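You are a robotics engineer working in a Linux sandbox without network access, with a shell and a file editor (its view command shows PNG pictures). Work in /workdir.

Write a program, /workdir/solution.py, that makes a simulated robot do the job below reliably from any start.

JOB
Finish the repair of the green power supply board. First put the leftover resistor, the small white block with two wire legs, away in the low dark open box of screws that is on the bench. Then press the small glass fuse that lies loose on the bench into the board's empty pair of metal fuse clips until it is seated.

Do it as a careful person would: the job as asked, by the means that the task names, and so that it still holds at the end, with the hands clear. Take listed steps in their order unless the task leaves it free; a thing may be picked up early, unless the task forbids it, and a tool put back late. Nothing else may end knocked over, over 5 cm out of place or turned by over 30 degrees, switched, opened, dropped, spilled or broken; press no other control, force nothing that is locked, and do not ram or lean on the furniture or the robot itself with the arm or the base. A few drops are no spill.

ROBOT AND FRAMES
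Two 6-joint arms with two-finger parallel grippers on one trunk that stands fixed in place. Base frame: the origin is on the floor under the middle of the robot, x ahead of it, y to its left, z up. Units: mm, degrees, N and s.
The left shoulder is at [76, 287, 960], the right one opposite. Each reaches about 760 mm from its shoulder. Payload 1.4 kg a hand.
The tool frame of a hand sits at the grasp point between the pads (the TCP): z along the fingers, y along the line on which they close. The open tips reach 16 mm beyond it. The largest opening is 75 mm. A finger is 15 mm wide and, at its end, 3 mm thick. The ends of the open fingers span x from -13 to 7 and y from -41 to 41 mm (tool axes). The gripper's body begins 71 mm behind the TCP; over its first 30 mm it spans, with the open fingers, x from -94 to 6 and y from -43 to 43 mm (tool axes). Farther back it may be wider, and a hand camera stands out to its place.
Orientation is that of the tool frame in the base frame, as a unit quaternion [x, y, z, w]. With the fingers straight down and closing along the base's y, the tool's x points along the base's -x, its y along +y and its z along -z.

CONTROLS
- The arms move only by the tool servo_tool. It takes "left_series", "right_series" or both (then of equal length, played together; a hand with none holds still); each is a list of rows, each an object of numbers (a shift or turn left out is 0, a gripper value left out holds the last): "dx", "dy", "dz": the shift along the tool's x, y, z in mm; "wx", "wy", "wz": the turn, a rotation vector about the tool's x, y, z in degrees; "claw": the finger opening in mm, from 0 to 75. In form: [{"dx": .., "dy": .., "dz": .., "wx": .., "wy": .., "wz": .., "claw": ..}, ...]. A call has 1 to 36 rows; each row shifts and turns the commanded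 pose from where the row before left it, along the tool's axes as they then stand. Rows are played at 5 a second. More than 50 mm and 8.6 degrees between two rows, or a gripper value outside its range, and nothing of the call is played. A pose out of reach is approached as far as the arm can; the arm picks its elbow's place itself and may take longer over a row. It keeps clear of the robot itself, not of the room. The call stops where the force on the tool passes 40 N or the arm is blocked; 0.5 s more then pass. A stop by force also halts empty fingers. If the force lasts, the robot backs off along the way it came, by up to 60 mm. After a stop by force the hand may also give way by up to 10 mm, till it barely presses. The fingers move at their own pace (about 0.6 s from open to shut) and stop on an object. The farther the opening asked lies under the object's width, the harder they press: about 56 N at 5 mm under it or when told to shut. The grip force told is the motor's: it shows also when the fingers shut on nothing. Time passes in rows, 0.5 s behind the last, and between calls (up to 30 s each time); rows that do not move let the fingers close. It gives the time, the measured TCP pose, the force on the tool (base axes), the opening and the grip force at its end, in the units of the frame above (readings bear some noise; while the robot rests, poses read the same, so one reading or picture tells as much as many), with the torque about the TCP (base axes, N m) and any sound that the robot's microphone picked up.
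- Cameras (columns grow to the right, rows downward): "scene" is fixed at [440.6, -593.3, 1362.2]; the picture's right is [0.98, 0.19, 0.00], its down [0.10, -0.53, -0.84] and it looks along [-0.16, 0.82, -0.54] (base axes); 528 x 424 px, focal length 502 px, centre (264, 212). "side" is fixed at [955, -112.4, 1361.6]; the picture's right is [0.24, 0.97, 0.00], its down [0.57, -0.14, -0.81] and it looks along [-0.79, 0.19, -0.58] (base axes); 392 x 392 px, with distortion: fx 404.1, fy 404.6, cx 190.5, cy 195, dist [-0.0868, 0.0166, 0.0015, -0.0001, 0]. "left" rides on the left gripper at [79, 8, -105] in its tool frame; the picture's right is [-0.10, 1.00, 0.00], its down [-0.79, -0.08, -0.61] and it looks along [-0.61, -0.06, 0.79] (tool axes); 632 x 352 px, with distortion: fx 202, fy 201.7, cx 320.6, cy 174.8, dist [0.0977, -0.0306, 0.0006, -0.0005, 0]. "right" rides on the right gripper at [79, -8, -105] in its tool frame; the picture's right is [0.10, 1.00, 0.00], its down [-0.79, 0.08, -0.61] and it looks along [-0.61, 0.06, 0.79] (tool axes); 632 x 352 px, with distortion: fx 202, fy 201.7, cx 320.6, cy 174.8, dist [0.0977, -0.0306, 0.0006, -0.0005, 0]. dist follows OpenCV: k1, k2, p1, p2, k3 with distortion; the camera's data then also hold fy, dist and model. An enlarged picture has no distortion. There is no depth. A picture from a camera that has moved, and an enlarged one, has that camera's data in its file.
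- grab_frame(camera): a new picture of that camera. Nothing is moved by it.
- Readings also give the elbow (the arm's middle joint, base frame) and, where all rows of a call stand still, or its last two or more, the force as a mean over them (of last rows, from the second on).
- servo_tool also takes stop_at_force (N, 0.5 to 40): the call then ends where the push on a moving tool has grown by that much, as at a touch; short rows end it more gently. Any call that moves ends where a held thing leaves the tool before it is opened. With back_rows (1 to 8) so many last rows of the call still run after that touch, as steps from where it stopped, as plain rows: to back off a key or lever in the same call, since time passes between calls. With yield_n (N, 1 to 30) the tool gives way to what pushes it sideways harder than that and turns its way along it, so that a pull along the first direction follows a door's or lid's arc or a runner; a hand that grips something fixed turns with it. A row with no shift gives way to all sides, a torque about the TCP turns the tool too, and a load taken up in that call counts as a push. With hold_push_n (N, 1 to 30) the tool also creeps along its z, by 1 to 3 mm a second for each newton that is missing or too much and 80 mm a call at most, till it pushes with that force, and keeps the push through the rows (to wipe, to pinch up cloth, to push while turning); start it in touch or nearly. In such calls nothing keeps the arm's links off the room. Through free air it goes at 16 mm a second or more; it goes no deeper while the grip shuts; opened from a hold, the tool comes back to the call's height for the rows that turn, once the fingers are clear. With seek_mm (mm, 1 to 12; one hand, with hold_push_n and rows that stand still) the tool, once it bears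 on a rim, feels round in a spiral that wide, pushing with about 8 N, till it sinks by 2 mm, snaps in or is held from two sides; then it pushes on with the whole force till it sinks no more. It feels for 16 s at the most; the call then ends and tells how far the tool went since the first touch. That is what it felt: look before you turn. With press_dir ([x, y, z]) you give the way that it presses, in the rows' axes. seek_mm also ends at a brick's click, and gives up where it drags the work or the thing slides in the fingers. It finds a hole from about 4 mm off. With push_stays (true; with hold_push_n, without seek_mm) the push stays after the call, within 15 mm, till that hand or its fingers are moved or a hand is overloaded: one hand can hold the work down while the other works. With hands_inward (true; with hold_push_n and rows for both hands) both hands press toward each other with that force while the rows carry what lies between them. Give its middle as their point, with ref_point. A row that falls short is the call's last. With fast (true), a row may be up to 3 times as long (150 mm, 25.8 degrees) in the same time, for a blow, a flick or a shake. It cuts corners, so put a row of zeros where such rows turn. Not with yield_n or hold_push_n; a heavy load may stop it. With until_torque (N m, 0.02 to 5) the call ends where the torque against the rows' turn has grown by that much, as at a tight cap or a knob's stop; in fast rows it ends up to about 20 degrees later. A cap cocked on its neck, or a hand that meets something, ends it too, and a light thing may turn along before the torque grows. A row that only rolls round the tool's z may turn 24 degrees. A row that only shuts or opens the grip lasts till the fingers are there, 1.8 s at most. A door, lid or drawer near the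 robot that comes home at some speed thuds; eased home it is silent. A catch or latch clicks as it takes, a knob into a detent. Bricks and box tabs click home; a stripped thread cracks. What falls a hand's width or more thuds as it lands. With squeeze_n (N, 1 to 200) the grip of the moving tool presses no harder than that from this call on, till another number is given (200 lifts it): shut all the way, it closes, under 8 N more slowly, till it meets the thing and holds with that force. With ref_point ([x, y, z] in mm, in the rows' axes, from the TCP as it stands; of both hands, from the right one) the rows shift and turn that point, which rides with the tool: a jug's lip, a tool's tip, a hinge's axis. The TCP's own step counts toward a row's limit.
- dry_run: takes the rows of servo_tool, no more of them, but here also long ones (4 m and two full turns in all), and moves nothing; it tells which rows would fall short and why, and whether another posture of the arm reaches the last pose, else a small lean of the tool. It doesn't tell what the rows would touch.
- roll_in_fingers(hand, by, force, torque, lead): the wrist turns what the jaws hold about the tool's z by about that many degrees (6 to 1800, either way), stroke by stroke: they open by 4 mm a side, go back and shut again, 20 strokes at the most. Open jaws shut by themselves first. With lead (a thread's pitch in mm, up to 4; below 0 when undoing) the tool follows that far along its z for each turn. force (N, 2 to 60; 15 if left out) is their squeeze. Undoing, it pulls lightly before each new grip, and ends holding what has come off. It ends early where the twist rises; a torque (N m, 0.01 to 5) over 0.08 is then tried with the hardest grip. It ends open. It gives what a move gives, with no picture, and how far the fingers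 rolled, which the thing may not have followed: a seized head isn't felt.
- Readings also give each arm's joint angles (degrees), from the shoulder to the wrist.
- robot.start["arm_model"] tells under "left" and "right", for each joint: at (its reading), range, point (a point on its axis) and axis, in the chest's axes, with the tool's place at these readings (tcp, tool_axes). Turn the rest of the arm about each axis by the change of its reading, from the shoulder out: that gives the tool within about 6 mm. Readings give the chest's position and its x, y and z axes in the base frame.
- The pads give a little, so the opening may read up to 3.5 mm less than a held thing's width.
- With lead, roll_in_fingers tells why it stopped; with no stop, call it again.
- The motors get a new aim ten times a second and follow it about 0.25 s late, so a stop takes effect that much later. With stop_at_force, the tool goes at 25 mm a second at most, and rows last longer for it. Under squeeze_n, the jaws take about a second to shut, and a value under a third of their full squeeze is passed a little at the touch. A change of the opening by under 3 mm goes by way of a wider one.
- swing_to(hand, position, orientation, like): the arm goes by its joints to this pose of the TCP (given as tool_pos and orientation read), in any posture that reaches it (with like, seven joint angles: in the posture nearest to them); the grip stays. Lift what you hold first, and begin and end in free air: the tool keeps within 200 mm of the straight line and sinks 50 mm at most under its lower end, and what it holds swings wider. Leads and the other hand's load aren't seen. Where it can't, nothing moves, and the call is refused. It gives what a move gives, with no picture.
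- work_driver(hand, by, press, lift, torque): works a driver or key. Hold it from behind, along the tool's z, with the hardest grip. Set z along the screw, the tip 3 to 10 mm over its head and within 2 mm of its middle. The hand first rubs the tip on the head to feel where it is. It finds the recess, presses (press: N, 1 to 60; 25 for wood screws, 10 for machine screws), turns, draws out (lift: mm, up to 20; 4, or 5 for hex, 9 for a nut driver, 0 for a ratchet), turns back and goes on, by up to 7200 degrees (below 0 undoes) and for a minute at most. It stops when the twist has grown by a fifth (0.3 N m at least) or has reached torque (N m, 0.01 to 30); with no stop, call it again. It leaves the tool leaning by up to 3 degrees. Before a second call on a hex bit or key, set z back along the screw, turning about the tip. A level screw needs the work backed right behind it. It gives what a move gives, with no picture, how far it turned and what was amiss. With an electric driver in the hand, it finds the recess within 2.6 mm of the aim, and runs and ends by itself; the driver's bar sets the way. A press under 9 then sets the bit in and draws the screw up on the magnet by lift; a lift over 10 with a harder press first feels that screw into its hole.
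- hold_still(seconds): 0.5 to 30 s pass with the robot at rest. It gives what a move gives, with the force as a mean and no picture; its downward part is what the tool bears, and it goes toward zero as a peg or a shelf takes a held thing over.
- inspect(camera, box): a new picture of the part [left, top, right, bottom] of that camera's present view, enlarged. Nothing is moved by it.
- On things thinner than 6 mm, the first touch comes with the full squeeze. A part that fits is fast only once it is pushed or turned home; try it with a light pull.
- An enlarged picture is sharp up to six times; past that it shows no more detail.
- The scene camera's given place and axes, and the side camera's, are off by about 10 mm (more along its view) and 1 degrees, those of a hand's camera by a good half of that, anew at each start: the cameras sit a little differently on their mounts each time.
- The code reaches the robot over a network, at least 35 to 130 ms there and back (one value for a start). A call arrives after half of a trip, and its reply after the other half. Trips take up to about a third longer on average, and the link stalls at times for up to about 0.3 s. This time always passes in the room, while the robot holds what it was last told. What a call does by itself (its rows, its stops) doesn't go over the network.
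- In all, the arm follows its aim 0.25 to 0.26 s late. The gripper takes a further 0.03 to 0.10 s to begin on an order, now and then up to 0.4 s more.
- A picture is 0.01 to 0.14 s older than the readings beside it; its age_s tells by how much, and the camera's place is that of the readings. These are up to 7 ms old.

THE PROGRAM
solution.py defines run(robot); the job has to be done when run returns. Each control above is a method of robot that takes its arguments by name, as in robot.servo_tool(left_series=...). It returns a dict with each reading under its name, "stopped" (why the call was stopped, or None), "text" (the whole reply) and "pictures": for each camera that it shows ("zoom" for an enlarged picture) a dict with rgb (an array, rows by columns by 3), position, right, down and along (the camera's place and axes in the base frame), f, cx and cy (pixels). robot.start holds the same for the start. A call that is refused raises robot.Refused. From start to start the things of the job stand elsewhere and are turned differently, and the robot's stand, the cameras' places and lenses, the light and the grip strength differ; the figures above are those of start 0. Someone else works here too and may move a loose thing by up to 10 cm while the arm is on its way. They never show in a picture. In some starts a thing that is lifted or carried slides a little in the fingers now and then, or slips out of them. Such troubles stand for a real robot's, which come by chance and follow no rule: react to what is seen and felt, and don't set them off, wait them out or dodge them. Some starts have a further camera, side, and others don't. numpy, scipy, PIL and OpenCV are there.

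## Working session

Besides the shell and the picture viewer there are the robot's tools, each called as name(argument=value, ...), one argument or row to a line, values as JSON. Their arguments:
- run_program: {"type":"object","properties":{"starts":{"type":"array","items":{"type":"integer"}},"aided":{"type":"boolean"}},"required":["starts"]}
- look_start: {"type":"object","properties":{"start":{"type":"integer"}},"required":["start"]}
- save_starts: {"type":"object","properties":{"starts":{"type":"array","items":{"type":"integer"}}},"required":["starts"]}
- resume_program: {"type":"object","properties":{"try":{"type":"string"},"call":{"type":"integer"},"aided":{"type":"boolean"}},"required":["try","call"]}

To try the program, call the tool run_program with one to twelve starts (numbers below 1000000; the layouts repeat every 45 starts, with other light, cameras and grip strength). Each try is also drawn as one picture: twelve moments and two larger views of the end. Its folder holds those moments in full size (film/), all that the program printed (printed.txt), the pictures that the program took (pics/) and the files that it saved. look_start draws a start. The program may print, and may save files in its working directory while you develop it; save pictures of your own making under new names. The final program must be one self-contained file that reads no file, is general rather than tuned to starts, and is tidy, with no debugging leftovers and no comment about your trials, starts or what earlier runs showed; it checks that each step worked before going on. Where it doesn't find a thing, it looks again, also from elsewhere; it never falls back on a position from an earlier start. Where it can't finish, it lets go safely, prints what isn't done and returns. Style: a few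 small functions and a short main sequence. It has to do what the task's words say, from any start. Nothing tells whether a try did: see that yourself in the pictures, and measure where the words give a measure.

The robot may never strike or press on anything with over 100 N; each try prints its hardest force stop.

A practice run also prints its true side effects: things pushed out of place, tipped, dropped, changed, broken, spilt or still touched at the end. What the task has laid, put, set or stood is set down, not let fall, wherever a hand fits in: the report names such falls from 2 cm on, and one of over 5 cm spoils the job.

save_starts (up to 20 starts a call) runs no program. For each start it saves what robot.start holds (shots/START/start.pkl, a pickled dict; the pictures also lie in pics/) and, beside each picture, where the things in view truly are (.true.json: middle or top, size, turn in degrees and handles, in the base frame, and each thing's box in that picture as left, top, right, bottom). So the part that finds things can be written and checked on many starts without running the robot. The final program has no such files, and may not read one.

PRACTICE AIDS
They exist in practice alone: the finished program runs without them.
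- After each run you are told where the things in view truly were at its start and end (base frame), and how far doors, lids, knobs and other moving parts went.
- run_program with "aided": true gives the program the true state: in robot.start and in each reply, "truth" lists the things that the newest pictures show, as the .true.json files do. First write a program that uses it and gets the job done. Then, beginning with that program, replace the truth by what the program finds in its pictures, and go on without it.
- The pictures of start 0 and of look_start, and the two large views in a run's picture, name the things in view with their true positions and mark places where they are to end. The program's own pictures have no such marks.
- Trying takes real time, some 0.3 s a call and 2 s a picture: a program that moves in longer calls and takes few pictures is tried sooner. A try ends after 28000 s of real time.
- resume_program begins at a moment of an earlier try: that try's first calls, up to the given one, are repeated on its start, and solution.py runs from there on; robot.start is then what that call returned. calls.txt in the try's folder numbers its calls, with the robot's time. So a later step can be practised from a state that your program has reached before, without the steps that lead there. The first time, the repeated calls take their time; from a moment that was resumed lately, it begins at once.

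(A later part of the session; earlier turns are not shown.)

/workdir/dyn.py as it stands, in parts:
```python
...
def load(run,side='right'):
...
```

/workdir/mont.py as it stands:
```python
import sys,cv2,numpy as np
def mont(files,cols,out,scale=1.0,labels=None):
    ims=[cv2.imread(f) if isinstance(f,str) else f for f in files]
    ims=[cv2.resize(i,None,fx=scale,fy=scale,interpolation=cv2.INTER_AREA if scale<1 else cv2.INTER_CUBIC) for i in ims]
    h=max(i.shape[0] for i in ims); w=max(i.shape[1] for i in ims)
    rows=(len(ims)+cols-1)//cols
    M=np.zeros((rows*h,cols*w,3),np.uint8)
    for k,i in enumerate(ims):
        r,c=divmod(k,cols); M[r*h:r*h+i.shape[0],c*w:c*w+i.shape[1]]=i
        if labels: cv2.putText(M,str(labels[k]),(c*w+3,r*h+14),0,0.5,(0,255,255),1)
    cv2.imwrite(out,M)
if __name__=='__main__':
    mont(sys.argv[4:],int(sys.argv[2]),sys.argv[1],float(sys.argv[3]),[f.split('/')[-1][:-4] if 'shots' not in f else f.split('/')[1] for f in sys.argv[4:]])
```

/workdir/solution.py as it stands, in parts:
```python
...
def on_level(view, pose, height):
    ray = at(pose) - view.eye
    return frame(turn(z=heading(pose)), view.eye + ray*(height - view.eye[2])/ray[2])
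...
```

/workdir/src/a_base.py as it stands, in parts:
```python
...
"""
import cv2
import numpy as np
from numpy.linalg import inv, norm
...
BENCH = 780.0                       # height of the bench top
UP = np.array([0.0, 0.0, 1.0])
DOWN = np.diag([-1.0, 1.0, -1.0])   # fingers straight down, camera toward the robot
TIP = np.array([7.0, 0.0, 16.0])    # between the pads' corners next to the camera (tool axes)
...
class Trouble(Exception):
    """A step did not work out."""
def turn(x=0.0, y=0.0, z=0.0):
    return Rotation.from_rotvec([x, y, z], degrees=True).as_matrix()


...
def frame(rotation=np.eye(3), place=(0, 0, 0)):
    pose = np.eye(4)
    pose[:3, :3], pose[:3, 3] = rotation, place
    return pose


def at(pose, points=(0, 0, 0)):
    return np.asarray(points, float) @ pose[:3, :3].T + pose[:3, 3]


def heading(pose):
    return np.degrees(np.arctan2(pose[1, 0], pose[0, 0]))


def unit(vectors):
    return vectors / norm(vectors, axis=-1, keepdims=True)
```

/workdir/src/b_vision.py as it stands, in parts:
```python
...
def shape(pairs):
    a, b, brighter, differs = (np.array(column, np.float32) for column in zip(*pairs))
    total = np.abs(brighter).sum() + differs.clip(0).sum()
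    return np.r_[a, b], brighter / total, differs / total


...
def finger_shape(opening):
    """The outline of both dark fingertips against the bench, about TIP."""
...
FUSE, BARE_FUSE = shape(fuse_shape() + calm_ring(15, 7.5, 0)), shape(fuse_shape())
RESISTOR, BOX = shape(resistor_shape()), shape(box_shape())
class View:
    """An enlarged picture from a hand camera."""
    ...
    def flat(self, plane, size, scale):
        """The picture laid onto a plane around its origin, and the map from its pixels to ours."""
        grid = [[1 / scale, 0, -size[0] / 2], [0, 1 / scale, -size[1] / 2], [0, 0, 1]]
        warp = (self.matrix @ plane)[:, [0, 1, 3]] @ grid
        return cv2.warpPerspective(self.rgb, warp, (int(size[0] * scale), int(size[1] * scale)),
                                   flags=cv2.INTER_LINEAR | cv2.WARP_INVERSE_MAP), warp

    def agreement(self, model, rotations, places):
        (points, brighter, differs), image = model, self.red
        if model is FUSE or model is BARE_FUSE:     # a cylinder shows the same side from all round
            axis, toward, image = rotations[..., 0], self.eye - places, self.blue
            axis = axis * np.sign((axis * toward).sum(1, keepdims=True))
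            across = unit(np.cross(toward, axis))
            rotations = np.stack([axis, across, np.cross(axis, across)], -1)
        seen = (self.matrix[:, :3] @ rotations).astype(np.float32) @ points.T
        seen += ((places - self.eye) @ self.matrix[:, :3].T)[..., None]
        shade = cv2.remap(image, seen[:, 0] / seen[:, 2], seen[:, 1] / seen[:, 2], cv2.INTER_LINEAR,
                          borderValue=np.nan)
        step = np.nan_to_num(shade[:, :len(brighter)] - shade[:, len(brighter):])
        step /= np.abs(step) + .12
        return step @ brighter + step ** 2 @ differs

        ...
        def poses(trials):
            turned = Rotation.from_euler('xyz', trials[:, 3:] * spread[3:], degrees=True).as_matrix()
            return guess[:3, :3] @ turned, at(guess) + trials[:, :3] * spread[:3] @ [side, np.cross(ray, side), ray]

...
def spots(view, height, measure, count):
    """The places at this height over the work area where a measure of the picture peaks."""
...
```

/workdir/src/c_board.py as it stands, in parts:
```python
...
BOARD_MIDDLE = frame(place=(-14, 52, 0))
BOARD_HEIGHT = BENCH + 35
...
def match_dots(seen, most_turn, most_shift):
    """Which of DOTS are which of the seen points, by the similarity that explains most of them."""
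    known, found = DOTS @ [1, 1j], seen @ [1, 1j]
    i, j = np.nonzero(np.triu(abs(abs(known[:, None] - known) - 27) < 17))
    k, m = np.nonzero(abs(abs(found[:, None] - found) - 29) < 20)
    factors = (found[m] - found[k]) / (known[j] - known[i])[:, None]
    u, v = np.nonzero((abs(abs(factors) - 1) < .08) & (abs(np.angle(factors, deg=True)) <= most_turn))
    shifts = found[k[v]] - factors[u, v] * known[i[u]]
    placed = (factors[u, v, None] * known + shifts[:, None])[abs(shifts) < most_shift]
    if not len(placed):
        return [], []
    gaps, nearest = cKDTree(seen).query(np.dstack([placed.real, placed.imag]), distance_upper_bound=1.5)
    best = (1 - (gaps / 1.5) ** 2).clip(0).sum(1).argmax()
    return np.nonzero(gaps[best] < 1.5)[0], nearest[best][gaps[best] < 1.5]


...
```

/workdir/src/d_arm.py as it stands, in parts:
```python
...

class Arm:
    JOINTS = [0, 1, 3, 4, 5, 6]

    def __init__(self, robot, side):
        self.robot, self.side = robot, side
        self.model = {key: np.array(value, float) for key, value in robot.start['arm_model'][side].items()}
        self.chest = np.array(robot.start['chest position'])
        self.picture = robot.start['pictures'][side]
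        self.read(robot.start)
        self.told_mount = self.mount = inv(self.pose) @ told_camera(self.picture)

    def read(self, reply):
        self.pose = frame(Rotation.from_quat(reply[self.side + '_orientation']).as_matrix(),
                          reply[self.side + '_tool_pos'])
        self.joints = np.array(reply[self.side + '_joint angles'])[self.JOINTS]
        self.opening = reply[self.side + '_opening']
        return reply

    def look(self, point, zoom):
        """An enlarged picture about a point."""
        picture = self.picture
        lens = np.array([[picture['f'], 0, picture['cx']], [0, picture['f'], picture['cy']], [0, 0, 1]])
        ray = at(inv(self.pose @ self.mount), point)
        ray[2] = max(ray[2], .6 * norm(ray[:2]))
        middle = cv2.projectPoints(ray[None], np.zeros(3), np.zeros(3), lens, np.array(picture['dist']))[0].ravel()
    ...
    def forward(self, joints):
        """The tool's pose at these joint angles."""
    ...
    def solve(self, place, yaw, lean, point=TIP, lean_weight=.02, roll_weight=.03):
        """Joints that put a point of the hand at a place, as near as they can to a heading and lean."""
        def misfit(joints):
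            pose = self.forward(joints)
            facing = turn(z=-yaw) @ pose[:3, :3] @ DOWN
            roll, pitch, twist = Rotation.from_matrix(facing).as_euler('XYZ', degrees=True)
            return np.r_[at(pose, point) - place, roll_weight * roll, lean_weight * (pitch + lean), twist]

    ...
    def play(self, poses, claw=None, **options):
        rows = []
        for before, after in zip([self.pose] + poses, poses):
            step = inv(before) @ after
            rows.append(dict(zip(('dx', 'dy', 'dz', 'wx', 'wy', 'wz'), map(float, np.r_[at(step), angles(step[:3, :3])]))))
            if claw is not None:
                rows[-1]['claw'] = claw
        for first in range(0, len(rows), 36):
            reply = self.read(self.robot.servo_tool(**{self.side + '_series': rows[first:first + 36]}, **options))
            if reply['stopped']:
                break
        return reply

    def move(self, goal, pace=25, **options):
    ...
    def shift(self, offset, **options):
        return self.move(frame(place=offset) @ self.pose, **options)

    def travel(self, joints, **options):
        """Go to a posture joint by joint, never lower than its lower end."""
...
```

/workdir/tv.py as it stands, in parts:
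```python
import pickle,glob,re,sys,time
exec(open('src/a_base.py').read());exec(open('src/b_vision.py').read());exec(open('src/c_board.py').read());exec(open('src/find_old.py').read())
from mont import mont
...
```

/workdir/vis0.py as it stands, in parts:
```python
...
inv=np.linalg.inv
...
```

```bash
cd /workdir; python - <<'E'
import pickle
L=pickle.load(open('runs/019_start0/log.pkl','rb'))
print([(i,l['tag']) for i,l in enumerate(L) if l['zoom']==6 and 'see_fuse' not in l['tag']])
from mont import mont
import numpy as np
idx=[i for i,l in enumerate(L) if l['zoom']==6 and ('inhand' in l['tag'] or 'run_' in l['tag'])]
idx=[idx[k] for k in (0,1,3,4,5,6,7,13)]
mont([np.ascontiguousarray(L[i]['pic']['rgb'][...,::-1]) for i in idx],2,'v/a.png',1,[f"{i} {L[i]['tag']}" for i in idx])
print(L[idx[0]]['pic']['rgb'].shape,L[idx[0]]['pic']['f'])
E
```

```text
[(2, 'locate_right'), (27, 'run_right'), (28, 'inhand_right'), (29, 'run_right'), (31, 'inhand_right'), (42, 'inhand_right'), (44, 'run_right'), (46, 'run_right'), (59, 'run_right'), (61, 'run_right'), (63, 'run_right'), (65, 'run_right'), (67, 'run_right'), (69, 'run_right'), (71, 'run_right'), (87, 'run_right')]
(351, 632, 3) 1212.3
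```

View /workdir/v/a.png

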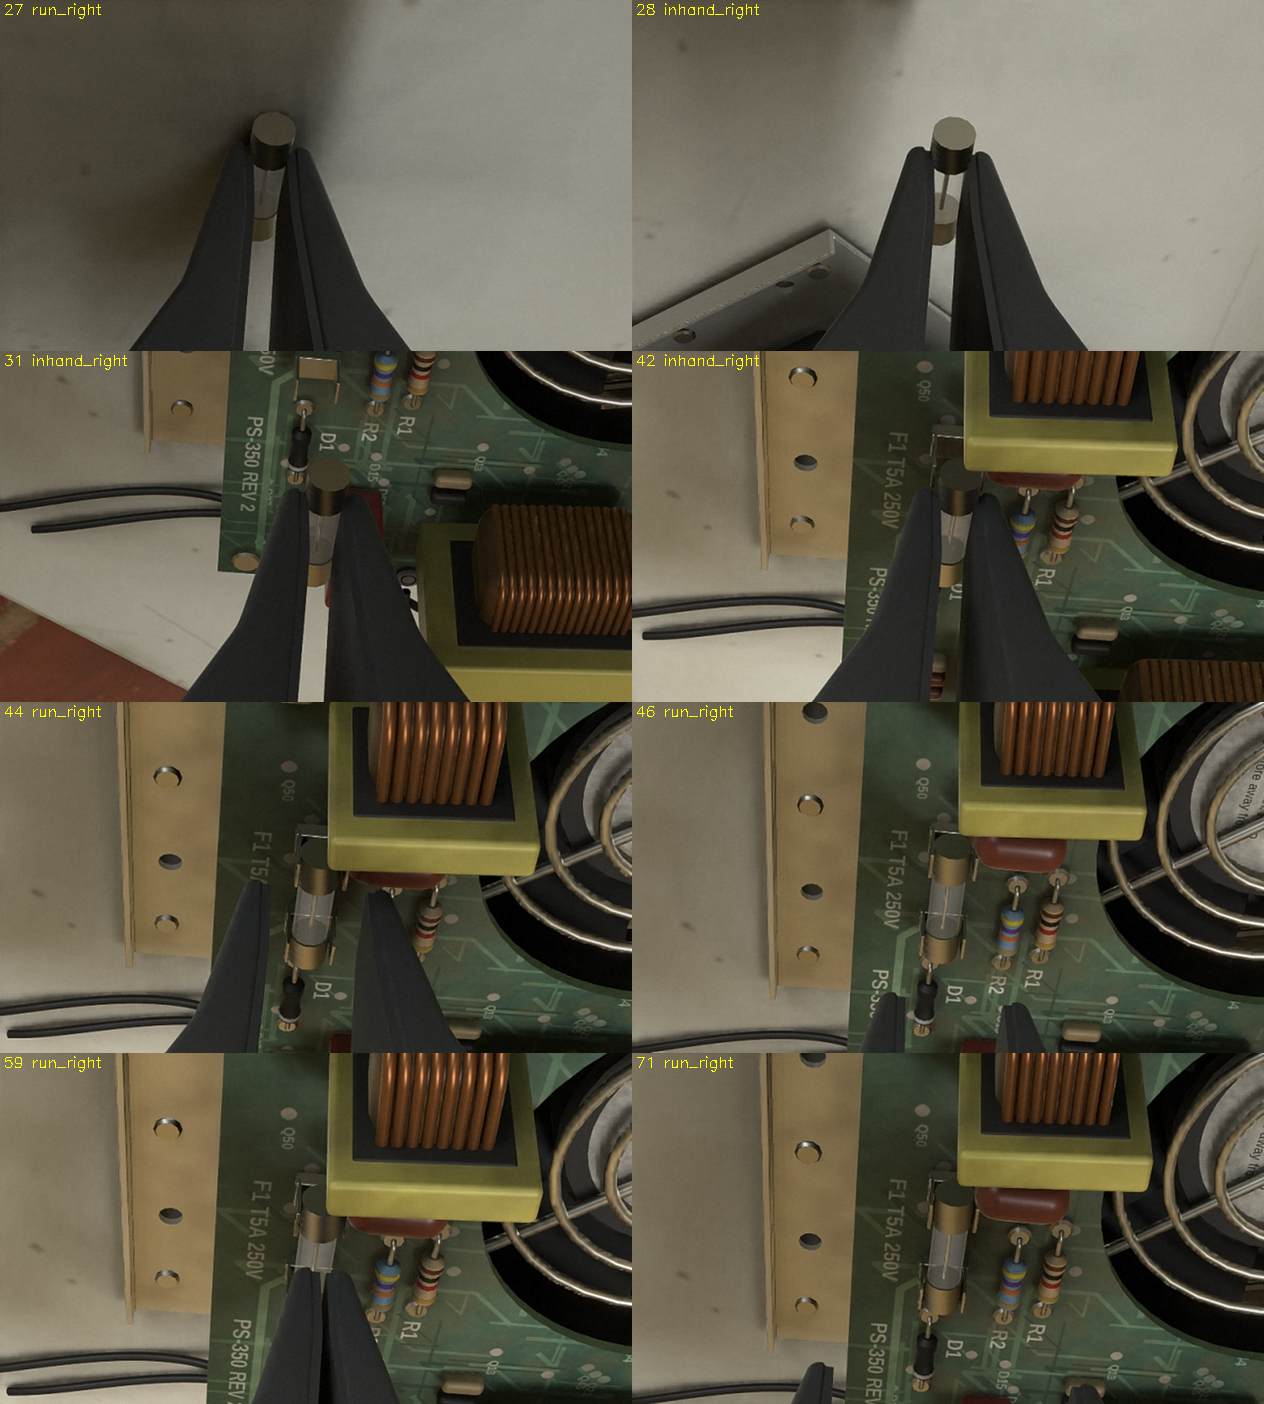

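```bash
cd /workdir; cat runs/*/calls.txt 2>/dev/null | cut -c1-200 | grep -i -E "stop|heard|refus" | sed 's/[0-9.-]\+/N/g' | sort | uniq -c | sort -rn | head -12; grep -h -o -E "(heard|stopped|Stopped|blocked)[^']{0,120}" runs/*/trace.txt runs/*/printed.txt | sed 's/[0-9.-]\+/N/g' | sort | uniq -c | sort -rn | head; head -5 runs/019_start0/calls.txt | cut -c1-200; cat clr2.py; python - <<'E'
import pickle
s=pickle.load(open('shots/0/start.pkl','rb'));print(list(s))
E
```

```text
      1 stopped
      1 heard: snap
      1 heard: pop
1 2.6 s servo_tool
2 6.0 s servo_tool
3 6.1 s inspect
4 8.6 s servo_tool
5 8.6 s inspect
import json,glob,pickle,os
exec(open('src/a_base.py').read());exec(open('src/d_arm.py').read())
np.set_printoptions(precision=0,suppress=True,linewidth=220)
class R: pass
def hull(w):
    P=[]
    for h in range(0,88,6):
        for x in np.linspace(-5-.9*h,7,5):
            for s in (-1,1): P.append((x,s*(w/2+3.5+.23*h),16-h))
    for x in np.linspace(-94,6,5):
        for y in (-43,0,43): P.append((x,y,-71))
    for y in (-30,0,30): P+= [(96,y,-92),(62,y,-118)]
    return np.array(P)
def dist(P,t):
    Q=(P-t['centre'])@turn(z=t['yaw']);d=abs(Q)-np.array(t['size'])/2
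    return (norm(d.clip(0),axis=1)+d.max(1).clip(None,0)).min()
for s in range(40):
    th={}
    for f in glob.glob(f'shots/{s}/pics/*.true.json'):
        for t in json.load(open(f))['things']: th.setdefault(t['name'],t)
    r=R();r.start=pickle.load(open(f'shots/{s}/start.pkl','rb'))
    A=Arm(r,'left');res=th.get('power resistor');o='%2d '%s
    if not res: print(s,'none');continue
    for f in (0,180):
        q,e=A.solve(np.array(res['centre'])*(1,1,0)+(0,0,780),res["yaw"]+f,15,np.array([2,0,17.]));P=A.forward(q)
        H=at(P,hull(26));lean=Rotation.from_matrix(turn(z=-res['yaw']-f)@P[:3,:3]@DOWN).as_euler('XYZ',degrees=True)
        o+='| e%5.2f J7%5.0f J4%3.0f rp%-10s box%4.0f brd%4.0f '%(e,q[5],q[2],lean[:2],*[dist(H,th[n]) if n in th else 999 for n in ('box of wood screws','power supply board')])
    print(o)
['stopped', 'text', 'clock', 'left_tool_pos', 'left_orientation', 'left_ft_force', 'left_torque', 'left_opening', 'left_grasp_force', 'left_joint angles', 'left_elbow', 'right_tool_pos', 'right_orientation', 'right_ft_force', 'right_torque', 'right_opening', 'right_grasp_force', 'right_joint angles', 'right_elbow', 'chest position', 'chest axes', 'pictures', 'arm_model']
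```

```bash
cd /workdir; python - <<'E'
s=open('src/d_arm.py').read()
s=s.replace("""        self.robot, self.side = robot, side
""","""        self.robot, self.side, self.out = robot, side, 1 if side == 'left' else -1
        self.held, self.snapped = None, False
""")
s=s.replace("""        self.opening = reply[self.side + '_opening']
        return reply
""","""        self.opening = reply[self.side + '_opening']
        for sound in re.findall(r'\\b(snap|pop)\\b', reply['text']):
            self.snapped = sound == 'snap'
        return reply

    @property
    def tip(self):
        return at(self.pose, TIP)
""")
s=s.replace("""            if reply['stopped']:
                break
        return reply
""","""            if self.held is not None and self.opening < 2.5:
                self.held = None
                raise Trouble('the part slipped out of the fingers')
            if reply['stopped']:
                raise Trouble(reply['stopped'])
""")
s=s.rstrip()+'''

    def go(self, place, yaw, lean, point=TIP, **options):
        self.travel(self.solve(place, yaw, lean, point)[0], **options)

    def easiest(self, place, yaws, lean):
        """The heading that the arm can best take there, and the lean that it then has."""
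        postures = [(*self.solve(place, yaw, lean), yaw) for yaw in yaws]
        joints, _, yaw = min(postures, key=lambda posture: posture[1] + abs(posture[0][5]) / 300)
        return yaw, -tilts(self.forward(joints), yaw)[1]

    def grip(self, claw, **options):
        self.play([self.pose] * 4, claw=claw, **options)

    def press(self, force, seconds):
        self.play([self.pose] * int(5 * seconds), hold_push_n=force, press_dir=(-self.pose[2, :3]).tolist())

    def lift(self, height):
        for _ in range(8):
            if self.tip[2] < height - 4:
                self.shift(UP * max(height - self.tip[2], 8))

    def lower(self, error, gap):
        """Step down to a gap over a target, steering by error(). The joints' play allows no step back up."""
        for _ in range(40):
            miss = error()
            if -miss[2] < gap:
                return miss
            self.shift(np.r_[.6 * miss[:2], -np.clip((-miss[2] - gap) / 4, 3, 12)])
        raise Trouble('the hand does not come down')


'''
s=s.replace("""            facing = turn(z=-yaw) @ pose[:3, :3] @ DOWN
            roll, pitch, twist = Rotation.from_matrix(facing).as_euler('XYZ', degrees=True)
""","""            roll, pitch, twist = tilts(pose, yaw)
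""")
s=s.replace('''class Arm:''','''def tilts(pose, yaw):
    """Roll, pitch and twist of a hand against one that points straight down at this heading."""
    return Rotation.from_matrix(turn(z=-yaw) @ pose[:3, :3] @ DOWN).as_euler('XYZ', degrees=True)


class Arm:''')
open('src/d_arm.py','w').write(s)
s=open('src/a_base.py').read()
s=s.replace("import cv2\n","import re\n\nimport cv2\n")
s=s.replace('''def unit(''','''def nearest(yaw, to):
    """Of the two headings along an axis, the one nearer to another."""
    return to + (yaw - to + 90) % 180 - 90


def unit(''')
open('src/a_base.py','w').write(s)
s=open('src/c_board.py').read()
s=s.replace("gaps, nearest =","gaps, partners =").replace("nearest[best]","partners[best]")
open('src/c_board.py','w').write(s)
E
cat > src/e_things.py <<'E'
# ---------------------------------------------------------------- the things

class Thing:
    """Something on the bench, with the pose at which the hand's camera saw it last."""
    VIEWPOINTS = [(390, 0), (390, 130), (390, -130), (470, 60), (470, -60), (320, 0)]

    def __init__(self, arm, name, side):
        self.arm, self.name, self.pose = arm, name, None
        self.viewpoints = [(x, side + arm.out * y) for x, y in self.VIEWPOINTS]

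    def search(self):
        """Look from one place after another; the next search begins at the next one."""
        for _ in self.viewpoints:
            x, y = self.viewpoints[0]
            self.viewpoints = self.viewpoints[1:] + self.viewpoints[:1]
            if norm(self.arm.tip - (x, y, 970)) > 25:
                self.arm.go((x, y, 970), 0, 10)
            self.pose = self.find(self.arm.look((x + 50, y, BENCH), 2))
            if self.pose is not None:
                return
        raise Trouble(f'the {self.name} is not to be seen')

    def keep(self, pose, sure):
        if not sure:
            raise Trouble(f'the {self.name} is not where it was')
        self.pose = pose


class Box(Thing):
    def find(self, wide):
        fits = [wide.fit(BOX, frame(turn(z=yaw), spot + 22 * UP), 22, 20, (5, 5, 35))
                for spot in spots(wide, BENCH + 30, dark_patch, 3) for yaw in (0, 60, 120)]
        return best_of(fits, .52)

    def track(self, reach=8):
        pose, mark = self.arm.look(at(self.pose), 2).fit(BOX, frame(turn(z=heading(self.pose)), at(self.pose)),
                                                         reach, 15, (5, 5, 8))
        self.keep(pose, mark > .3)


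class Board(Thing):
    def find(self, wide):
        for spot in spots(wide, BOARD_HEIGHT, green_patch, 2):
            pose, count = fit_board(self.arm.look(spot, 3.5), frame(place=spot) @ inv(BOARD_MIDDLE), 180, 150)
            if count >= 12:
                return pose

    def track(self, reach=25):
        pose, count = fit_board(self.arm.look(at(self.pose, (0, 22, 0)), 2.2), self.pose, 10, reach)
        self.keep(pose, count >= 10)


class Part(Thing):
    """The resistor or the fuse."""

    def __init__(self, arm, name, side, far, near, radius):
        super().__init__(arm, name, side)
        self.far, self.near, self.radius, self.floor = far, near, radius, BENCH

    def find(self, wide):
        fits = []
        for spot in spots(wide, BENCH + self.radius, lone_speck, 6):
            fits.append(self.arm.look(spot, 6).fit(self.far, frame(place=spot), 9, 25, (0, 5, 90)))
            if fits[-1][1] > .42:
                break
        return best_of(fits, .32 if self.far is FUSE else .2)

    def track(self, reach=5):
        view = self.arm.look(at(self.pose), 4 if reach > 10 or self.radius > 4 else 6)
        model = self.far if self.arm.tip[2] > self.floor + 25 else self.near
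        pose, mark = view.fit(model, self.pose, reach, 15, (0, 6, 10))
        self.keep(view.on_level(pose, self.floor + self.radius), mark > .12)


def best_of(fits, least):
    pose, mark = max(fits, key=lambda found: found[1], default=(None, 0))
    return pose if mark > least else None


E
cat > src/f_job.py <<'E'
# ---------------------------------------------------------------- the job

def calibrate(arm):
    """Find where the camera sits on the hand, from the fingertips seen against bare bench."""
    for y in (430, 330, 500):
        arm.go((410, arm.out * y, 885), 0, 0, claw=55)
        view, model = arm.look(arm.tip, 5), shape(finger_shape(arm.opening))
        tips, _ = view.fit(model, arm.pose @ frame(place=TIP), 16, 22, (0, 0, 2))
        tips, mark = view.fit(model, tips, 1, 2, (0, 0, 1))
        if mark > .78:
            arm.mount = frame(place=TIP) @ inv(tips) @ view.camera
            return arm.lift(950)
    raise Trouble('the fingertips are not to be seen')


def pick_up(arm, part, lean):
    def error(reach=5):
        part.track(reach)
        return at(part.pose) + turn(z=yaw) @ (-part.radius, 0, -part.radius) - arm.tip

    yaw, _ = arm.easiest(at(part.pose), heading(part.pose) + np.array([0, 180]), lean)
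    for height in (110, 55):
        arm.go(at(part.pose) + height * UP, yaw, lean, claw=2 * part.radius + 15)
        part.track(25)
        yaw = nearest(heading(part.pose), yaw)
    for gap in (12, 4, 4):
        arm.lower(error, gap)
        arm.press(3, 2)
        part.floor = arm.tip[2]
        along, across, _ = error(8) @ turn(z=yaw)
        if abs(along) < .9 * part.radius and abs(across) < 4:
            break
        arm.lift(part.floor + 20)
    else:
        raise Trouble(f'the fingers do not get round the {part.name}')
    held = inv(arm.pose) @ part.pose
    arm.grip(0, squeeze_n=20)
    if abs(arm.opening - 2 * part.radius + 1) > 2:
        arm.grip(2 * part.radius + 12)
        raise Trouble(f'the fingers did not get the {part.name}')
    arm.held = frame(held[:3, :3], at(held) * (1, 0, 1))
    arm.lift(part.floor + 25)


def lay_in_box(arm, box):
    def error():
        box.track()
        return at(box.pose) - at(arm.pose, point)

    point = at(arm.held)
    yaw, _ = arm.easiest(at(box.pose), heading(box.pose) + np.array([0, 180]), 15)
    arm.lift(BENCH + 110)
    for height in (85, 40):
        arm.go(at(box.pose) + height * UP, yaw, 15, point)
        box.track(25)
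        yaw = nearest(heading(box.pose), yaw)
    arm.lower(error, 0)
    arm.press(3, 4)
    arm.look(arm.tip, 3)
    if arm.tip[2] > box.pose[2, 3] - 12:
        raise Trouble('the resistor does not go down into the box')
    arm.held, place = None, at(arm.pose, point)
    arm.grip(18)
    arm.lift(box.pose[2, 3] + 30)
    arm.look(place, 4)


def put_away_resistor(arm, box, resistor):
    box.search()
    if arm.held is None:
        resistor.search()
        pick_up(arm, resistor, 15)
    lay_in_box(arm, box)


def measure_held(arm):
    view, guess = arm.look(at(arm.pose @ arm.held), 6), arm.pose @ arm.held
    seen, mark = view.fit(BARE_FUSE, guess, 3, 0, (0, 6, 2))
    return inv(arm.pose) @ frame(guess[:3, :3], at(view.on_level(seen, arm.tip[2] + 2.6)))


def lay_in_clips(arm, board, yaw, lean):
    def error():
        board.track()
        return to_clips(arm, board, at(arm.held))

    arm.lift(BENCH + 110)
    for height in (85, 50):
        arm.go(at(board.pose, (0, 0, height)), yaw, lean, at(arm.held))
        board.track(40)
        yaw = nearest(heading(board.pose), yaw)
    arm.lower(error, 25)
    measure_held(arm)
    arm.lower(error, 8.5)
    measure_held(arm)
    arm.held = None
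    arm.grip(13)
    arm.lift(arm.tip[2] + 25)


def to_clips(arm, board, point):
    return -turn(z=heading(board.pose)) @ at(inv(board.pose) @ arm.pose, point)


def press_home(arm, board):
    def error():
        board.track()
        return to_clips(arm, board, TIP)

    arm.look(at(board.pose), 6)
    arm.grip(0)
    arm.lower(error, 9.5)
    for force in (3, 8):
        arm.press(force, 2)
        if arm.snapped:
            break
    arm.lift(arm.tip[2] + 40)
    board.track()
    arm.look(at(board.pose), 6)
    if not arm.snapped:
        raise Trouble('the fuse did not snap in')


def seat_fuse(arm, board, fuse):
    board.search()
    yaw, lean = arm.easiest(at(board.pose, (0, 0, 10)), heading(board.pose) + np.array([0, 180]), 20)
    if arm.held is None:
        fuse.search()
        pick_up(arm, fuse, lean)
        arm.held = measure_held(arm)
    lay_in_clips(arm, board, yaw, lean)
    press_home(arm, board)


def park(arm):
    arm.lift(950)
    arm.go((250, 400 * arm.out, 1000), 0, 0)


def persist(step, arm, *things):
    """Try a step till it has worked, going up and clear after each failure."""
    for tries_left in reversed(range(4)):
        try:
            return step(arm, *things)
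        except Trouble as trouble:
            print(f'{step.__name__}: {trouble}')
            if not tries_left:
                raise
            arm.lift(BENCH + 130)


def run(robot):
    left, right = Arm(robot, 'left'), Arm(robot, 'right')
    try:
        for arm in (left, right):
            if arm.pose[2, 3] < 950:
                arm.shift((-60, 0, 70))
        park(right)
        calibrate(left)
        persist(put_away_resistor, left, Box(left, 'box', 170), Part(left, 'resistor', 170, RESISTOR, RESISTOR, 4.5))
        park(left)
        calibrate(right)
        persist(seat_fuse, right, Board(right, 'board', -110), Part(right, 'fuse', -110, FUSE, BARE_FUSE, 2.6))
        park(right)
        print('Done.')
    except Trouble as trouble:
        print('Not done:', trouble)
E
python - <<'E'
s=open('/workdir/src/b_vision.py').read()
s=s.replace('''    def agreement(''','''    def on_level(self, pose, height):
        """A seen pose, moved along its line of sight to a known height and laid flat."""
        ray = at(pose) - self.eye
        return frame(turn(z=heading(pose)), self.eye + ray * (height - self.eye[2]) / ray[2])

    def agreement(''')
open('/workdir/src/b_vision.py','w').write(s)
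E
cat > src/hooks.py <<'E'


import pickle, sys, time, traceback
np.set_printoptions(precision=1, suppress=True, linewidth=200)
LOG=[];TRUTH={};ARM=[None]
_out=open('trace.txt','w')
def say(*a):
    print(*a,file=_out,flush=True)
def where(k=2):
    f=sys._getframe(k);n=[]
    while f and f.f_code.co_name not in('run','persist','_run'):
        if f.f_code.co_name not in ('error','<listcomp>','play','look','move'): n.append(f.f_code.co_name)
        f=f.f_back
    return '.'.join(n[::-1][-3:])
_read=Arm.read
def read(self,reply):
    self.reply=reply;self.F=np.array(reply[self.side+'_ft_force'])
    for t in reply.get('truth') or []: TRUTH[t['name']]=t
    return _read(self,reply)
Arm.read=read
class Spy:
    def __init__(s,r): s.r=r
    def __getattr__(s,n): return getattr(s.r,n)
    def inspect(s,**k): s.last=s.r.inspect(**k);return s.last
_look=Arm.look
def look(self,point,zoom):
    if not isinstance(self.robot,Spy): self.robot=Spy(self.robot)
    v=_look(self,point,zoom);r=self.robot.last;ARM[0]=self
    for t in r.get('truth') or []: TRUTH[t['name']]=t
    pic=dict(r['pictures']['zoom']);pic['jpg']=cv2.imencode('.png',pic.pop('rgb'))[1]
    LOG.append(dict(tag=where()+'_'+self.side[0],cam=self.side,pic=pic,pose=self.pose,camera=v.camera,w=self.opening,truth=[t for t in r.get('truth') or [] if any(k in t['name'] for k in('fuse','resistor','screws','supply'))],zoom=zoom,point=point,clock=self.reply['clock'],held=self.held,fits=[]))
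    say('  look',len(LOG)-1,LOG[-1]['tag'],np.array(point),zoom,[(t['name'][-5:],t['centre'],t['yaw'],t['tilt']) for t in LOG[-1]['truth']])
    return v
Arm.look=look
_play=Arm.play
def play(self,poses,claw=None,**o):
    p0=at(self.pose)
    try: _play(self,poses,claw,**o)
    finally:
        r=self.reply;o.pop('press_dir',0)
        extra=[l for l in r['text'].split('\n') if not l.startswith(('left_','right_','chest','clock','truth')) and 'joints allow' not in l and l.strip()]
        say('t%.1f'%r['clock'],self.side[0],where(),'d',at(poses[-1])-p0,'got',at(self.pose)-p0,'tip',self.tip,'F',self.F,'w',self.opening,o or '',('STOP '+r['stopped']) if r['stopped'] else '',' '.join(extra)[:300])
Arm.play=play
_fit=View.fit
def fit(self,model,guess,*a):
    p,m=_fit(self,model,guess,*a);name=[k for k,v in globals().items() if v is model] or ['FINGER']
    LOG[-1]['fits'].append((name[0],guess,a,p,m))
    say('   #%d'%(len(LOG)-1),name[0],'%.2f'%m,at(p),'yaw %.1f'%heading(p),'moved',at(p)-at(guess),'tool',at(inv(ARM[0].pose)@p))
    return p,m
View.fit=fit
_fb=fit_board
def fit_board(view,guess,*a):
    p,n=_fb(view,guess,*a);A=ARM[0];rel=inv(p)@A.pose
    LOG[-1]['fits'].append(('BOARD',guess,a,p,n))
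    say('   #%d'%(len(LOG)-1),'BOARD',n,at(p),'yaw %.1f'%heading(p),'tip',at(rel,TIP),'tilts',tilts(rel,nearest(0,heading(rel@frame(DOWN)))  if abs(heading(rel@frame(DOWN)))<90 else 180),*(('fuse',at(rel@A.held),(rel@A.held)[1:3,0]*57.3) if A.held is not None else ()))
    return p,n
_print=print
def print(*a,**k):
    _print(*a,**k)
    if 'file' not in k: _print('!!',*a,file=_out,flush=True)
_run=run
def run(robot):
    try: _run(robot)
    except Exception: print(traceback.format_exc()[-600:])
    finally: pickle.dump(LOG,open('log.pkl','wb'))
E
cat > build.sh <<'E'
#!/bin/bash
# build.sh part... : solution.py = core + parts
cd /workdir; cat src/a_base.py src/b_vision.py src/c_board.py src/d_arm.py src/e_things.py src/f_job.py > solution.py
for p in "$@"; do cat src/$p.py >> solution.py; done
python -c "import solution" ; rm -f trace.txt
E
cat > tr.sh <<'E'
#!/bin/bash
grep -v '^  look' $1/trace.txt | sed "s/'hold_push_n'/push/; s/  */ /g; s/\[ /[/g" | cut -c1-${2:-200}
E
cat > logs.py <<'E'
import pickle,glob,cv2,re,numpy as np
def load(d):
    L=pickle.load(open(d+'/log.pkl','rb'))
    for l in L:
        if 'jpg' in l['pic']: l['pic']['rgb']=cv2.imdecode(l['pic']['jpg'],1)
    return L
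def dirs(pat): return sorted(glob.glob(pat),key=lambda s:(s.split('_')[0],int(s.split('start')[-1])))
E
cat > show.py <<'E'
# show.py 'runs/020_*' regex cols scale [pick: e.g. -1 or 0,-1] ; regex may be list of indices "#3,4,5"
import sys,re,numpy as np
from logs import *
from mont import mont
S=[]
for d in dirs(sys.argv[1]):
    L=load(d);n=d.split('start')[-1]
    if sys.argv[2][0]=='#': s=[(n+':'+i,L[int(i)]) for i in sys.argv[2][1:].split(',')]
    else: s=[(n+':'+str(i),l) for i,l in enumerate(L) if re.search(sys.argv[2],l['tag'])]
    if len(sys.argv)>5: s=[s[int(k)] for k in sys.argv[5].split(',') if -len(s)<=int(k)<len(s)]
    S+=s
mont([np.ascontiguousarray(l['pic']['rgb'][...,::-1]) for i,l in S],int(sys.argv[3]),'v/a.png',float(sys.argv[4]),[f"{i} {l['tag'][-22:]}" for i,l in S])
E
./build.sh hooks; df -h . | tail -1; du -sh runs
```

```text
/dev/vda        252G  2.2G   79G   3% /
545M	runs
```

run_program(
  starts=[0,3],
  aided=true,
)

```text
start 0: the program ran to its end; ended at 145 s after 210 calls; force stops 0; side effects: none; picture: runs/020_start0/film.png
truly, at the start (base frame, mm): power resistor middle [359.0, 149.0, 784.0], turned 105.0 degrees; box of wood screws middle [457.0, 226.0, 806.0], turned -160.0 degrees; power supply board middle [459.0, -29.0, 813.0], turned 40.0 degrees; fan rotor middle [455.0, -25.0, 797.0], turned to -0.0 degrees (shut 0.0, open 360.0); glass fuse middle [440.0, -180.0, 783.0], turned -90.0 degrees; board wire middle [563.0, -7.0, 792.0]; board wire middle [565.0, -16.0, 792.0]
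truly, at the end (base frame, mm): power resistor middle [454.0, 231.0, 787.0], turned -161.0 degrees; box of wood screws middle [457.0, 226.0, 806.0], turned -160.0 degrees; power supply board middle [459.0, -29.0, 813.0], turned 40.0 degrees; right bench drawer middle [531.0, -375.0, 666.0], slid to 0.0 (shut 0.0, open 300.0)
truly, parts that move: fan rotor turns from 0 (shut) to 360 (open) degrees: -0 at the start, -0 to -0 on the way, -0 at the end; right bench drawer slides from 0 (shut) to 300 (open) mm: 0 at the start, 0 to 0 on the way, 0 at the end; left bench drawer slides from 0 (shut) to 300 (open) mm: 0 at the start, 0 to 0 on the way, 0 at the end; air flow knob turns from 0 (shut) to 270 (open) degrees: 135 at the start, 135 to 135 on the way, 135 at the end; iron heat knob turns from 0 (shut) to 270 (open) degrees: 0 at the start, 0 to 0 on the way, 0 at the end
put_away_resistor: the resistor is not where it was
Done.

start 3: the program ran to its end; ended at 221 s after 318 calls; force stops 0; side effects: none; picture: runs/020_start3/film.png
truly, at the start (base frame, mm): power resistor middle [394.0, 272.0, 784.0], turned 31.0 degrees; box of wood screws middle [539.0, 266.0, 806.0], turned 171.0 degrees; power supply board middle [440.0, 13.0, 813.0], turned 146.0 degrees; glass fuse middle [440.0, -130.0, 783.0], turned -90.0 degrees; right bench drawer middle [531.0, -325.0, 666.0], slid to 0.0 (shut 0.0, open 300.0); board wire middle [388.0, 106.0, 792.0]; board wire middle [396.0, 111.0, 792.0]; fan rotor middle [436.0, 8.0, 797.0], turned to -0.0 degrees (shut 0.0, open 360.0); mobile phone middle [740.0, -425.0, 784.0], turned -165.0 degrees; iron cord middle [752.0, -161.0, 788.0]; air gun hose middle [727.0, -56.0, 811.0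]
truly, at the end (base frame, mm): power resistor middle [552.0, 265.0, 787.0], turned -10.0 degrees; box of wood screws middle [539.0, 266.0, 806.0], turned 171.0 degrees; power supply board middle [440.0, 12.0, 813.0], turned 146.0 degrees; board wire middle [398.0, 109.0, 792.0]; glass fuse middle [452.0, 57.0, 819.0], turned 146.0 degrees; board wire middle [389.0, 105.0, 792.0]; red test lead middle [749.0, 394.0, 783.0]; left bench drawer middle [531.0, 385.0, 666.0], slid to 0.0 (shut 0.0, open 300.0); black test lead middle [736.0, 492.0, 782.0]; fan rotor middle [436.0, 7.0, 797.0], turned to -0.0 degrees (shut 0.0, open 360.0); test probe middle [836.0, 424.0, 786.0], turned -11.0 degrees; air heat knob middle [816.0, 86.0, 848.0], turned to 0.0 degrees (shut 0.0, open 270.0); test probe middle [891.0, 184.0, 787.0], turned 11.0 degrees; air flow knob middle [834.0, 39.0, 848.0], turned to 135.0 degrees (shut 0.0, open 270.0); red lead plug middle [861.0, 555.0, 805.0], turned -79.0 degrees
truly, parts that move: right bench drawer slides from 0 (shut) to 300 (open) mm: 0 at the start, 0 to 0 on the way, 0 at the end; fan rotor turns from 0 (shut) to 360 (open) degrees: -0 at the start, -0 to -0 on the way, -0 at the end; left bench drawer slides from 0 (shut) to 300 (open) mm: 0 at the start, 0 to 0 on the way, 0 at the end; air heat knob turns from 0 (shut) to 270 (open) degrees: 0 at the start, 0 to 0 on the way, 0 at the end; air flow knob turns from 0 (shut) to 270 (open) degrees: 135 at the start, 135 to 135 on the way, 135 at the end; air switch turns from -12 (shut) to 12 (open) degrees: -12 at the start, -12 to -12 on the way, -12 at the end; iron heat knob turns from 0 (shut) to 270 (open) degrees: 0 at the start, 0 to 0 on the way, 0 at the end;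 iron switch turns from -12 (shut) to 12 (open) degrees: -12 at the start, -12 to -12 on the way, -12 at the end
put_away_resistor: the fingers do not get round the resistor
put_away_resistor: stopped in row 1 (left hand): the arm was blocked (hand on something outside); the commanded pose is now the measured one
Done.
```

```bash
cd /workdir; ./tr.sh runs/020_start0 150 | head -75 | cut -c1-150; python show.py 'runs/020_start0' '_l$' 6 .42
```

```text
t3.0 r park.go.travel d [-5.8 -329.4 -7.5] got [-6. -329.1 -7.2] tip [249.7 -399.7 1000.4] F [3.6 -0.7 1.6] w 75.0 
t6.2 l calibrate.go.travel d [167.4 317.1 -121.9] got [165.9 319.1 -118.7] tip [408.4 432.2 888.3] F [-4.6 -2. -0.4] w 55.1 
 #0 FINGER 0.89 [406.8 430.6 896.4] yaw 179.9 moved [-1.6 -1.9 8. ] tool [8.7 -1.8 8. ]
 #0 FINGER 0.89 [406.7 430.7 896.5] yaw 180.0 moved [-0.1 0. 0.1] tool [8.8 -1.8 7.9]
t7.5 l calibrate.lift.shift d [0. 0. 61.6] got [0.7 -0.1 59.7] tip [409.3 432.4 948. ] F [0. -1.4 -0.8] w 55.1 
t9.7 l search.go.travel d [-22.2 -262.2 23. ] got [-20.9 -264.6 21.2] tip [391.2 167.4 968.3] F [7.7 -2.1 3. ] w 55.1 
 #1 BOX 0.77 [451.4 217.4 834.5] yaw 22.9 moved [8.4 9.4 2.5] tool [-29.8 52.7 157.2]
 #1 BOX 0.69 [434.4 210. 836.6] yaw 24.3 moved [-8.6 2. 4.6] tool [-13.5 45.1 152.4]
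 #1 BOX 0.42 [438.2 220. 841.6] yaw 157.0 moved [-4.8 12. 9.6] tool [-18. 55. 147.9]
 #1 BOX 0.58 [457.3 35. 848.7] yaw -42.0 moved [14.3 16. 16.7] tool [-38.7 -129.9 147.2]
 #1 BOX 0.47 [444.3 22.4 818.7] yaw 40.8 moved [1.3 3.4 -13.3] tool [-20.9 -142.1 174.8]
 #1 BOX 0.61 [458.4 33.7 847.1] yaw 135.1 moved [15.4 14.7 15.1] tool [-39.6 -131.1 149. ]
 #1 BOX 0.23 [568.8 257.6 810.3] yaw 19.1 moved [-13.2 19.6 -21.7] tool [-141.5 94. 199.9]
 #1 BOX 0.23 [570.4 257.9 809. ] yaw 19.0 moved [-11.6 19.9 -23. ] tool [-142.8 94.2 201.5]
 #1 BOX 0.17 [602.7 212.8 831.3] yaw 124.2 moved [20.7 -25.2 -0.7] tool [-178.6 49.1 185.6]
 #3 RESISTOR 0.49 [360.7 128.5 769. ] yaw -71.3 moved [-0.3 0.5 -15.5] tool [69.9 -35.7 208.1]
t13.1 l pick_up.go.travel d [-33.9 -41.4 -89. ] got [-32.9 -37.3 -88.7] tip [361.6 132.8 879.4] F [4. -1.8 -0.8] w 24.0 
 #4 RESISTOR 0.44 [352.9 134. 776. ] yaw -72.7 moved [-7.8 5.5 7. ] tool [36.5 -7.9 115.4]
t14.2 l pick_up.go.travel d [-9.2 5.3 -40.1] got [-6.9 1.9 -34.9] tip [354.8 134.5 844.7] F [2.2 0.4 1.1] w 24.0 
 #5 RESISTOR 0.46 [353.9 137.5 778. ] yaw -72.5 moved [1.7 -0.6 -6.5] tool [27.9 -0.6 79.6]
 #6 RESISTOR 0.46 [353.4 138.3 779.5] yaw -71.3 moved [0.3 -3.1 -5. ] tool [27.7 -0.4 77.5]
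t15.2 l pick_up.lower.shift d [-1.6 6.4 -12. ] got [-2. 5.7 -11.4] tip [352.2 140.6 832.9] F [-0.7 -0.5 2.4] w 24.0 
 #7 RESISTOR 0.38 [354.7 140.7 780.3] yaw -72.9 moved [2. -0.6 -4.2] tool [20.8 2.1 67.2]
t16.1 l pick_up.lower.shift d [0.6 4.5 -10.3] got [1.3 4.7 -9.2] tip [353.1 145. 824.1] F [1.1 -1.8 2.4] w 24.0 
 #8 RESISTOR 0.40 [352.2 152. 793.8] yaw -72.0 moved [-1.8 8.4 9.3] tool [22. 1.1 43.5]
t17.0 l pick_up.lower.shift d [-0.2 2.8 -8.1] got [0.5 2.3 -8.4] tip [353.2 147.1 815.9] F [-0.3 0.2 2.6] w 24.0 
 #9 RESISTOR 0.38 [352.9 150.6 792.1] yaw -72.3 moved [-0.9 5.5 7.6] tool [16.7 1.1 38.6]
t17.9 l pick_up.lower.shift d [0.3 1. -6.1] got [0.1 1.1 -6.7] tip [352.5 148.2 809.8] F [-1.4 -1.5 0.7] w 24.0 
 #10 RESISTOR 0.35 [353.2 153.1 793.4] yaw -72.4 moved [-1.1 8.7 8.9] tool [15.8 1.6 31.1]
t18.8 l pick_up.lower.shift d [0.6 0.8 -4.6] got [1.3 1.2 -5.4] tip [354. 149.5 804.8] F [-0.8 -1.2 2.4] w 24.0 
 #11 RESISTOR 0.37 [356.3 140.3 778.2] yaw -71.5 moved [1.3 -5.1 -6.3] tool [5. -0.8 44.8]
t19.7 l pick_up.lower.shift d [-0. 0.4 -3.4] got [0.2 0.3 -4.6] tip [353.9 150. 800.9] F [1.1 -0.2 2.1] w 24.0 
 #12 RESISTOR 0.29 [356.7 138. 776.8] yaw -71.8 moved [1.7 -8. -7.7] tool [1.8 -0.5 42.9]
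t20.6 l pick_up.lower.shift d [0.3 -0.1 -3. ] got [0.4 -0.1 -2.1] tip [353.7 149.6 799.1] F [0.2 -1. 2.6] w 24.0 
 #13 RESISTOR 0.29 [356.4 141.4 780. ] yaw -72.8 moved [1.3 -3.9 -4.5] tool [3.8 0.1 36.9]
t21.4 l pick_up.lower.shift d [0.4 0.3 -3. ] got [0.1 0.8 -2.9] tip [353.6 150.5 796.4] F [-0.6 -0.9 2.4] w 24.0 
 #14 RESISTOR 0.23 [353.8 150.7 786.8] yaw -74.8 moved [-1.6 4.9 2.3] tool [10. 0.4 25.6]
t22.5 l pick_up.lower.shift d [-0.2 1.5 -3. ] got [0.4 2.2 -4.3] tip [353.8 152.4 792.5] F [-2.8 -0.3 2.8] w 24.0 
 #15 RESISTOR 0.19 [353.2 155.1 791.9] yaw -71.9 moved [-1.2 6.6 7.4] tool [10. 0.7 16.2]
t23.4 l pick_up.lower.shift d [0.1 -0.3 -3. ] got [0.7 0.1 -2.7] tip [354. 152.3 790.2] F [-0.2 -0.3 1. ] w 24.0 
 #16 RESISTOR 0.18 [357.9 134.3 774.5] yaw -70.7 moved [3. -13.2 -10. ] tool [-6.1 -1.4 36.1]
t26.1 l put_away_resistor.pick_up.press d [0. 0. 0.] got [0.4 0.2 -11.6] tip [354. 152.1 778.8] F [-2.5 0.7 6.7] w 24.0 {push: 3} 
 #17 RESISTOR 0.19 [361.8 149.2 782.2] yaw -78.3 moved [6.3 4.2 -2.3] tool [1.5 7. 14.5]
t27.0 l pick_up.lift.shift d [0. 0. 19.7] got [-7.9 5.1 3.2] tip [345.3 157.3 782.4] F [-0.1 0.2 -3.2] w 24.0 
t27.7 l pick_up.lift.shift d [0. 0. 16.4] got [2.8 -2.3 18.6] tip [348.3 154.9 800.9] F [1.4 0. -2.7] w 24.0 
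 #18 RESISTOR 0.04 [362.2 137.4 778.3] yaw -84.1 moved [0.8 -13.1 -5. ] tool [-7.2 8.6 43.5]
!! put_away_resistor: the resistor is not where it was
t29.4 l lift.shift d [0. 0. 108.8] got [1.6 1.6 107.3] tip [349.4 156.3 908.6] F [-1. 0.1 -3. ] w 24.0 
t32.0 l search.go.travel d [43.9 146.3 61.2] got [43.4 143. 67.4] tip [389.7 296.4 976.2] F [-7.6 -0.5 -3.6] w 24.0 
 #19 BOX 0.69 [466.2 221.1 836.9] yaw 22.2 moved [7.2 3.1 4.9] tool [-43.1 -71. 169.2]
 #19 BOX 0.70 [465.6 221.5 838.2] yaw 22.8 moved [6.6 3.5 6.2] tool [-42.7 -70.7 167.9]
 #19 BOX 0.53 [452.6 213. 808.8] yaw 114.1 moved [-6.4 -5. -23.2] tool [-24.5 -78.8 194.5]
 #19 BOX 0.22 [481.4 43.5 830.9] yaw -42.0 moved [-6.6 -11.5 -1.1] tool [-59.2 -248.2 182.6]
 #19 BOX 0.17 [460.3 32. 817.8] yaw 33.7 moved [-27.7 -23. -14.2] tool [-36.1 -259.7 191.8]
 #19 BOX 0.23 [479.1 41. 830. ] yaw 132.9 moved [-8.9 -14. -2. ] tool [-56.7 -250.7 183.1]
 #19 BOX 0.15 [584.3 335.2 819.6] yaw 4.5 moved [1.3 17.2 -12.4] tool [-154.3 45.5 205.3]
 #19 BOX 0.10 [595.3 340.1 838.6] yaw 92.4 moved [12.3 22.1 6.6] tool [-168.6 50.1 188.6]
 #19 BOX 0.10 [594. 339.4 839.9] yaw 92.4 moved [11. 21.4 7.9] tool [-167.6 49.4 187. ]
 #21 RESISTOR 0.48 [373.9 124.5 774.6] yaw -69.3 moved [0.9 -13.5 -9.9] tool [57.8 -167.7 215.5]
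t35.4 l pick_up.go.travel d [-18.9 -175. -91.2] got [-12.8 -172. -89. ] tip [380.1 127.6 886.7] F [0.4 0.3 2.7] w 24.0 
 #22 RESISTOR 0.52 [351.7 132.1 772.8] yaw -71.3 moved [-22.2 7.6 -1.8] tool [50.6 -25.3 122.3]
t36.6 l pick_up.go.travel d [-28. 9.4 -48.7] got [-29.2 12. -56.7] tip [350.1 139.5 830.3] F [5.7 -1.5 -1.3] w 24.0 
 #23 RESISTOR 0.43 [352.8 140.9 783.1] yaw -72.6 moved [1.1 4.3 -0.2] tool [19. 4. 61.7]
 #24 RESISTOR 0.44 [351.5 143.9 788.1] yaw -70.9 moved [-1.2 2.9 4.8] tool [20.9 3.7 56.1]
t37.6 l pick_up.lower.shift d [0.7 3.3 -9.9] got [1.3 1.1 -6.4] tip [351.3 140.5 824.1] F [1.3 -1. 1.7] w 24.0 
 #25 RESISTOR 0.44 [351.7 146.5 789.5] yaw -70.9 moved [-0.6 5.8 6.1] tool [21.4 3. 48.6]
t38.5 l pick_up.lower.shift d [0.3 3.8 -8.5] got [1.6 1.5 -5. ] tip [352.6 141.6 819.7] F [-1.4 -0.9 2.8] w 24.0 
 #26 RESISTOR 0.43 [352.3 147. 788. ] yaw -70.8 moved [-0.4 4.8 4.7] tool [20.2 1.8 45.7]
t39.4 l pick_up.lower.shift d [-0.2 3.7 -7.3] got [-0.6 3.9 -8.5] tip [351.5 145.6 811.6] F [0.1 -0.3 1.6] w 24.0 
 #27 RESISTOR 0.41 [353.4 144.5 782.6] yaw -69.9 moved [0.2 1. -0.7] tool [12.7 1.8 44.9]
t40.3 l pick_up.lower.shift d [0.4 2.2 -5.3] got [0.2 2.7 -5.8] tip [351.3 148.6 806.2] F [0.2 -0.9 1.1] w 24.0 
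 #28 RESISTOR 0.38 [354.1 144.4 783.1] yaw -71.2 moved [0.9 -0.7 -0.2] tool [8.3 1.7 40.2]
t41.2 l pick_up.lower.shift d [1. 0.2 -4. ] got [2.3 0.1 -4.2] tip [353.4 148.7 802.5] F [0.4 -1.2 2.2] w 24.0 
 #29 RESISTOR 0.42 [354.5 144.3 781.9] yaw -70.8 moved [0.4 -0.3 -1.4] tool [8.2 -0.1 37.4]
t42.0 l pick_up.lower.shift d [-0.2 0.9 -3. ] got [0.4 0.8 -3.7] tip [353.5 149.3 799.2] F [-0.3 -0.1 1.2] w 24.0 
```

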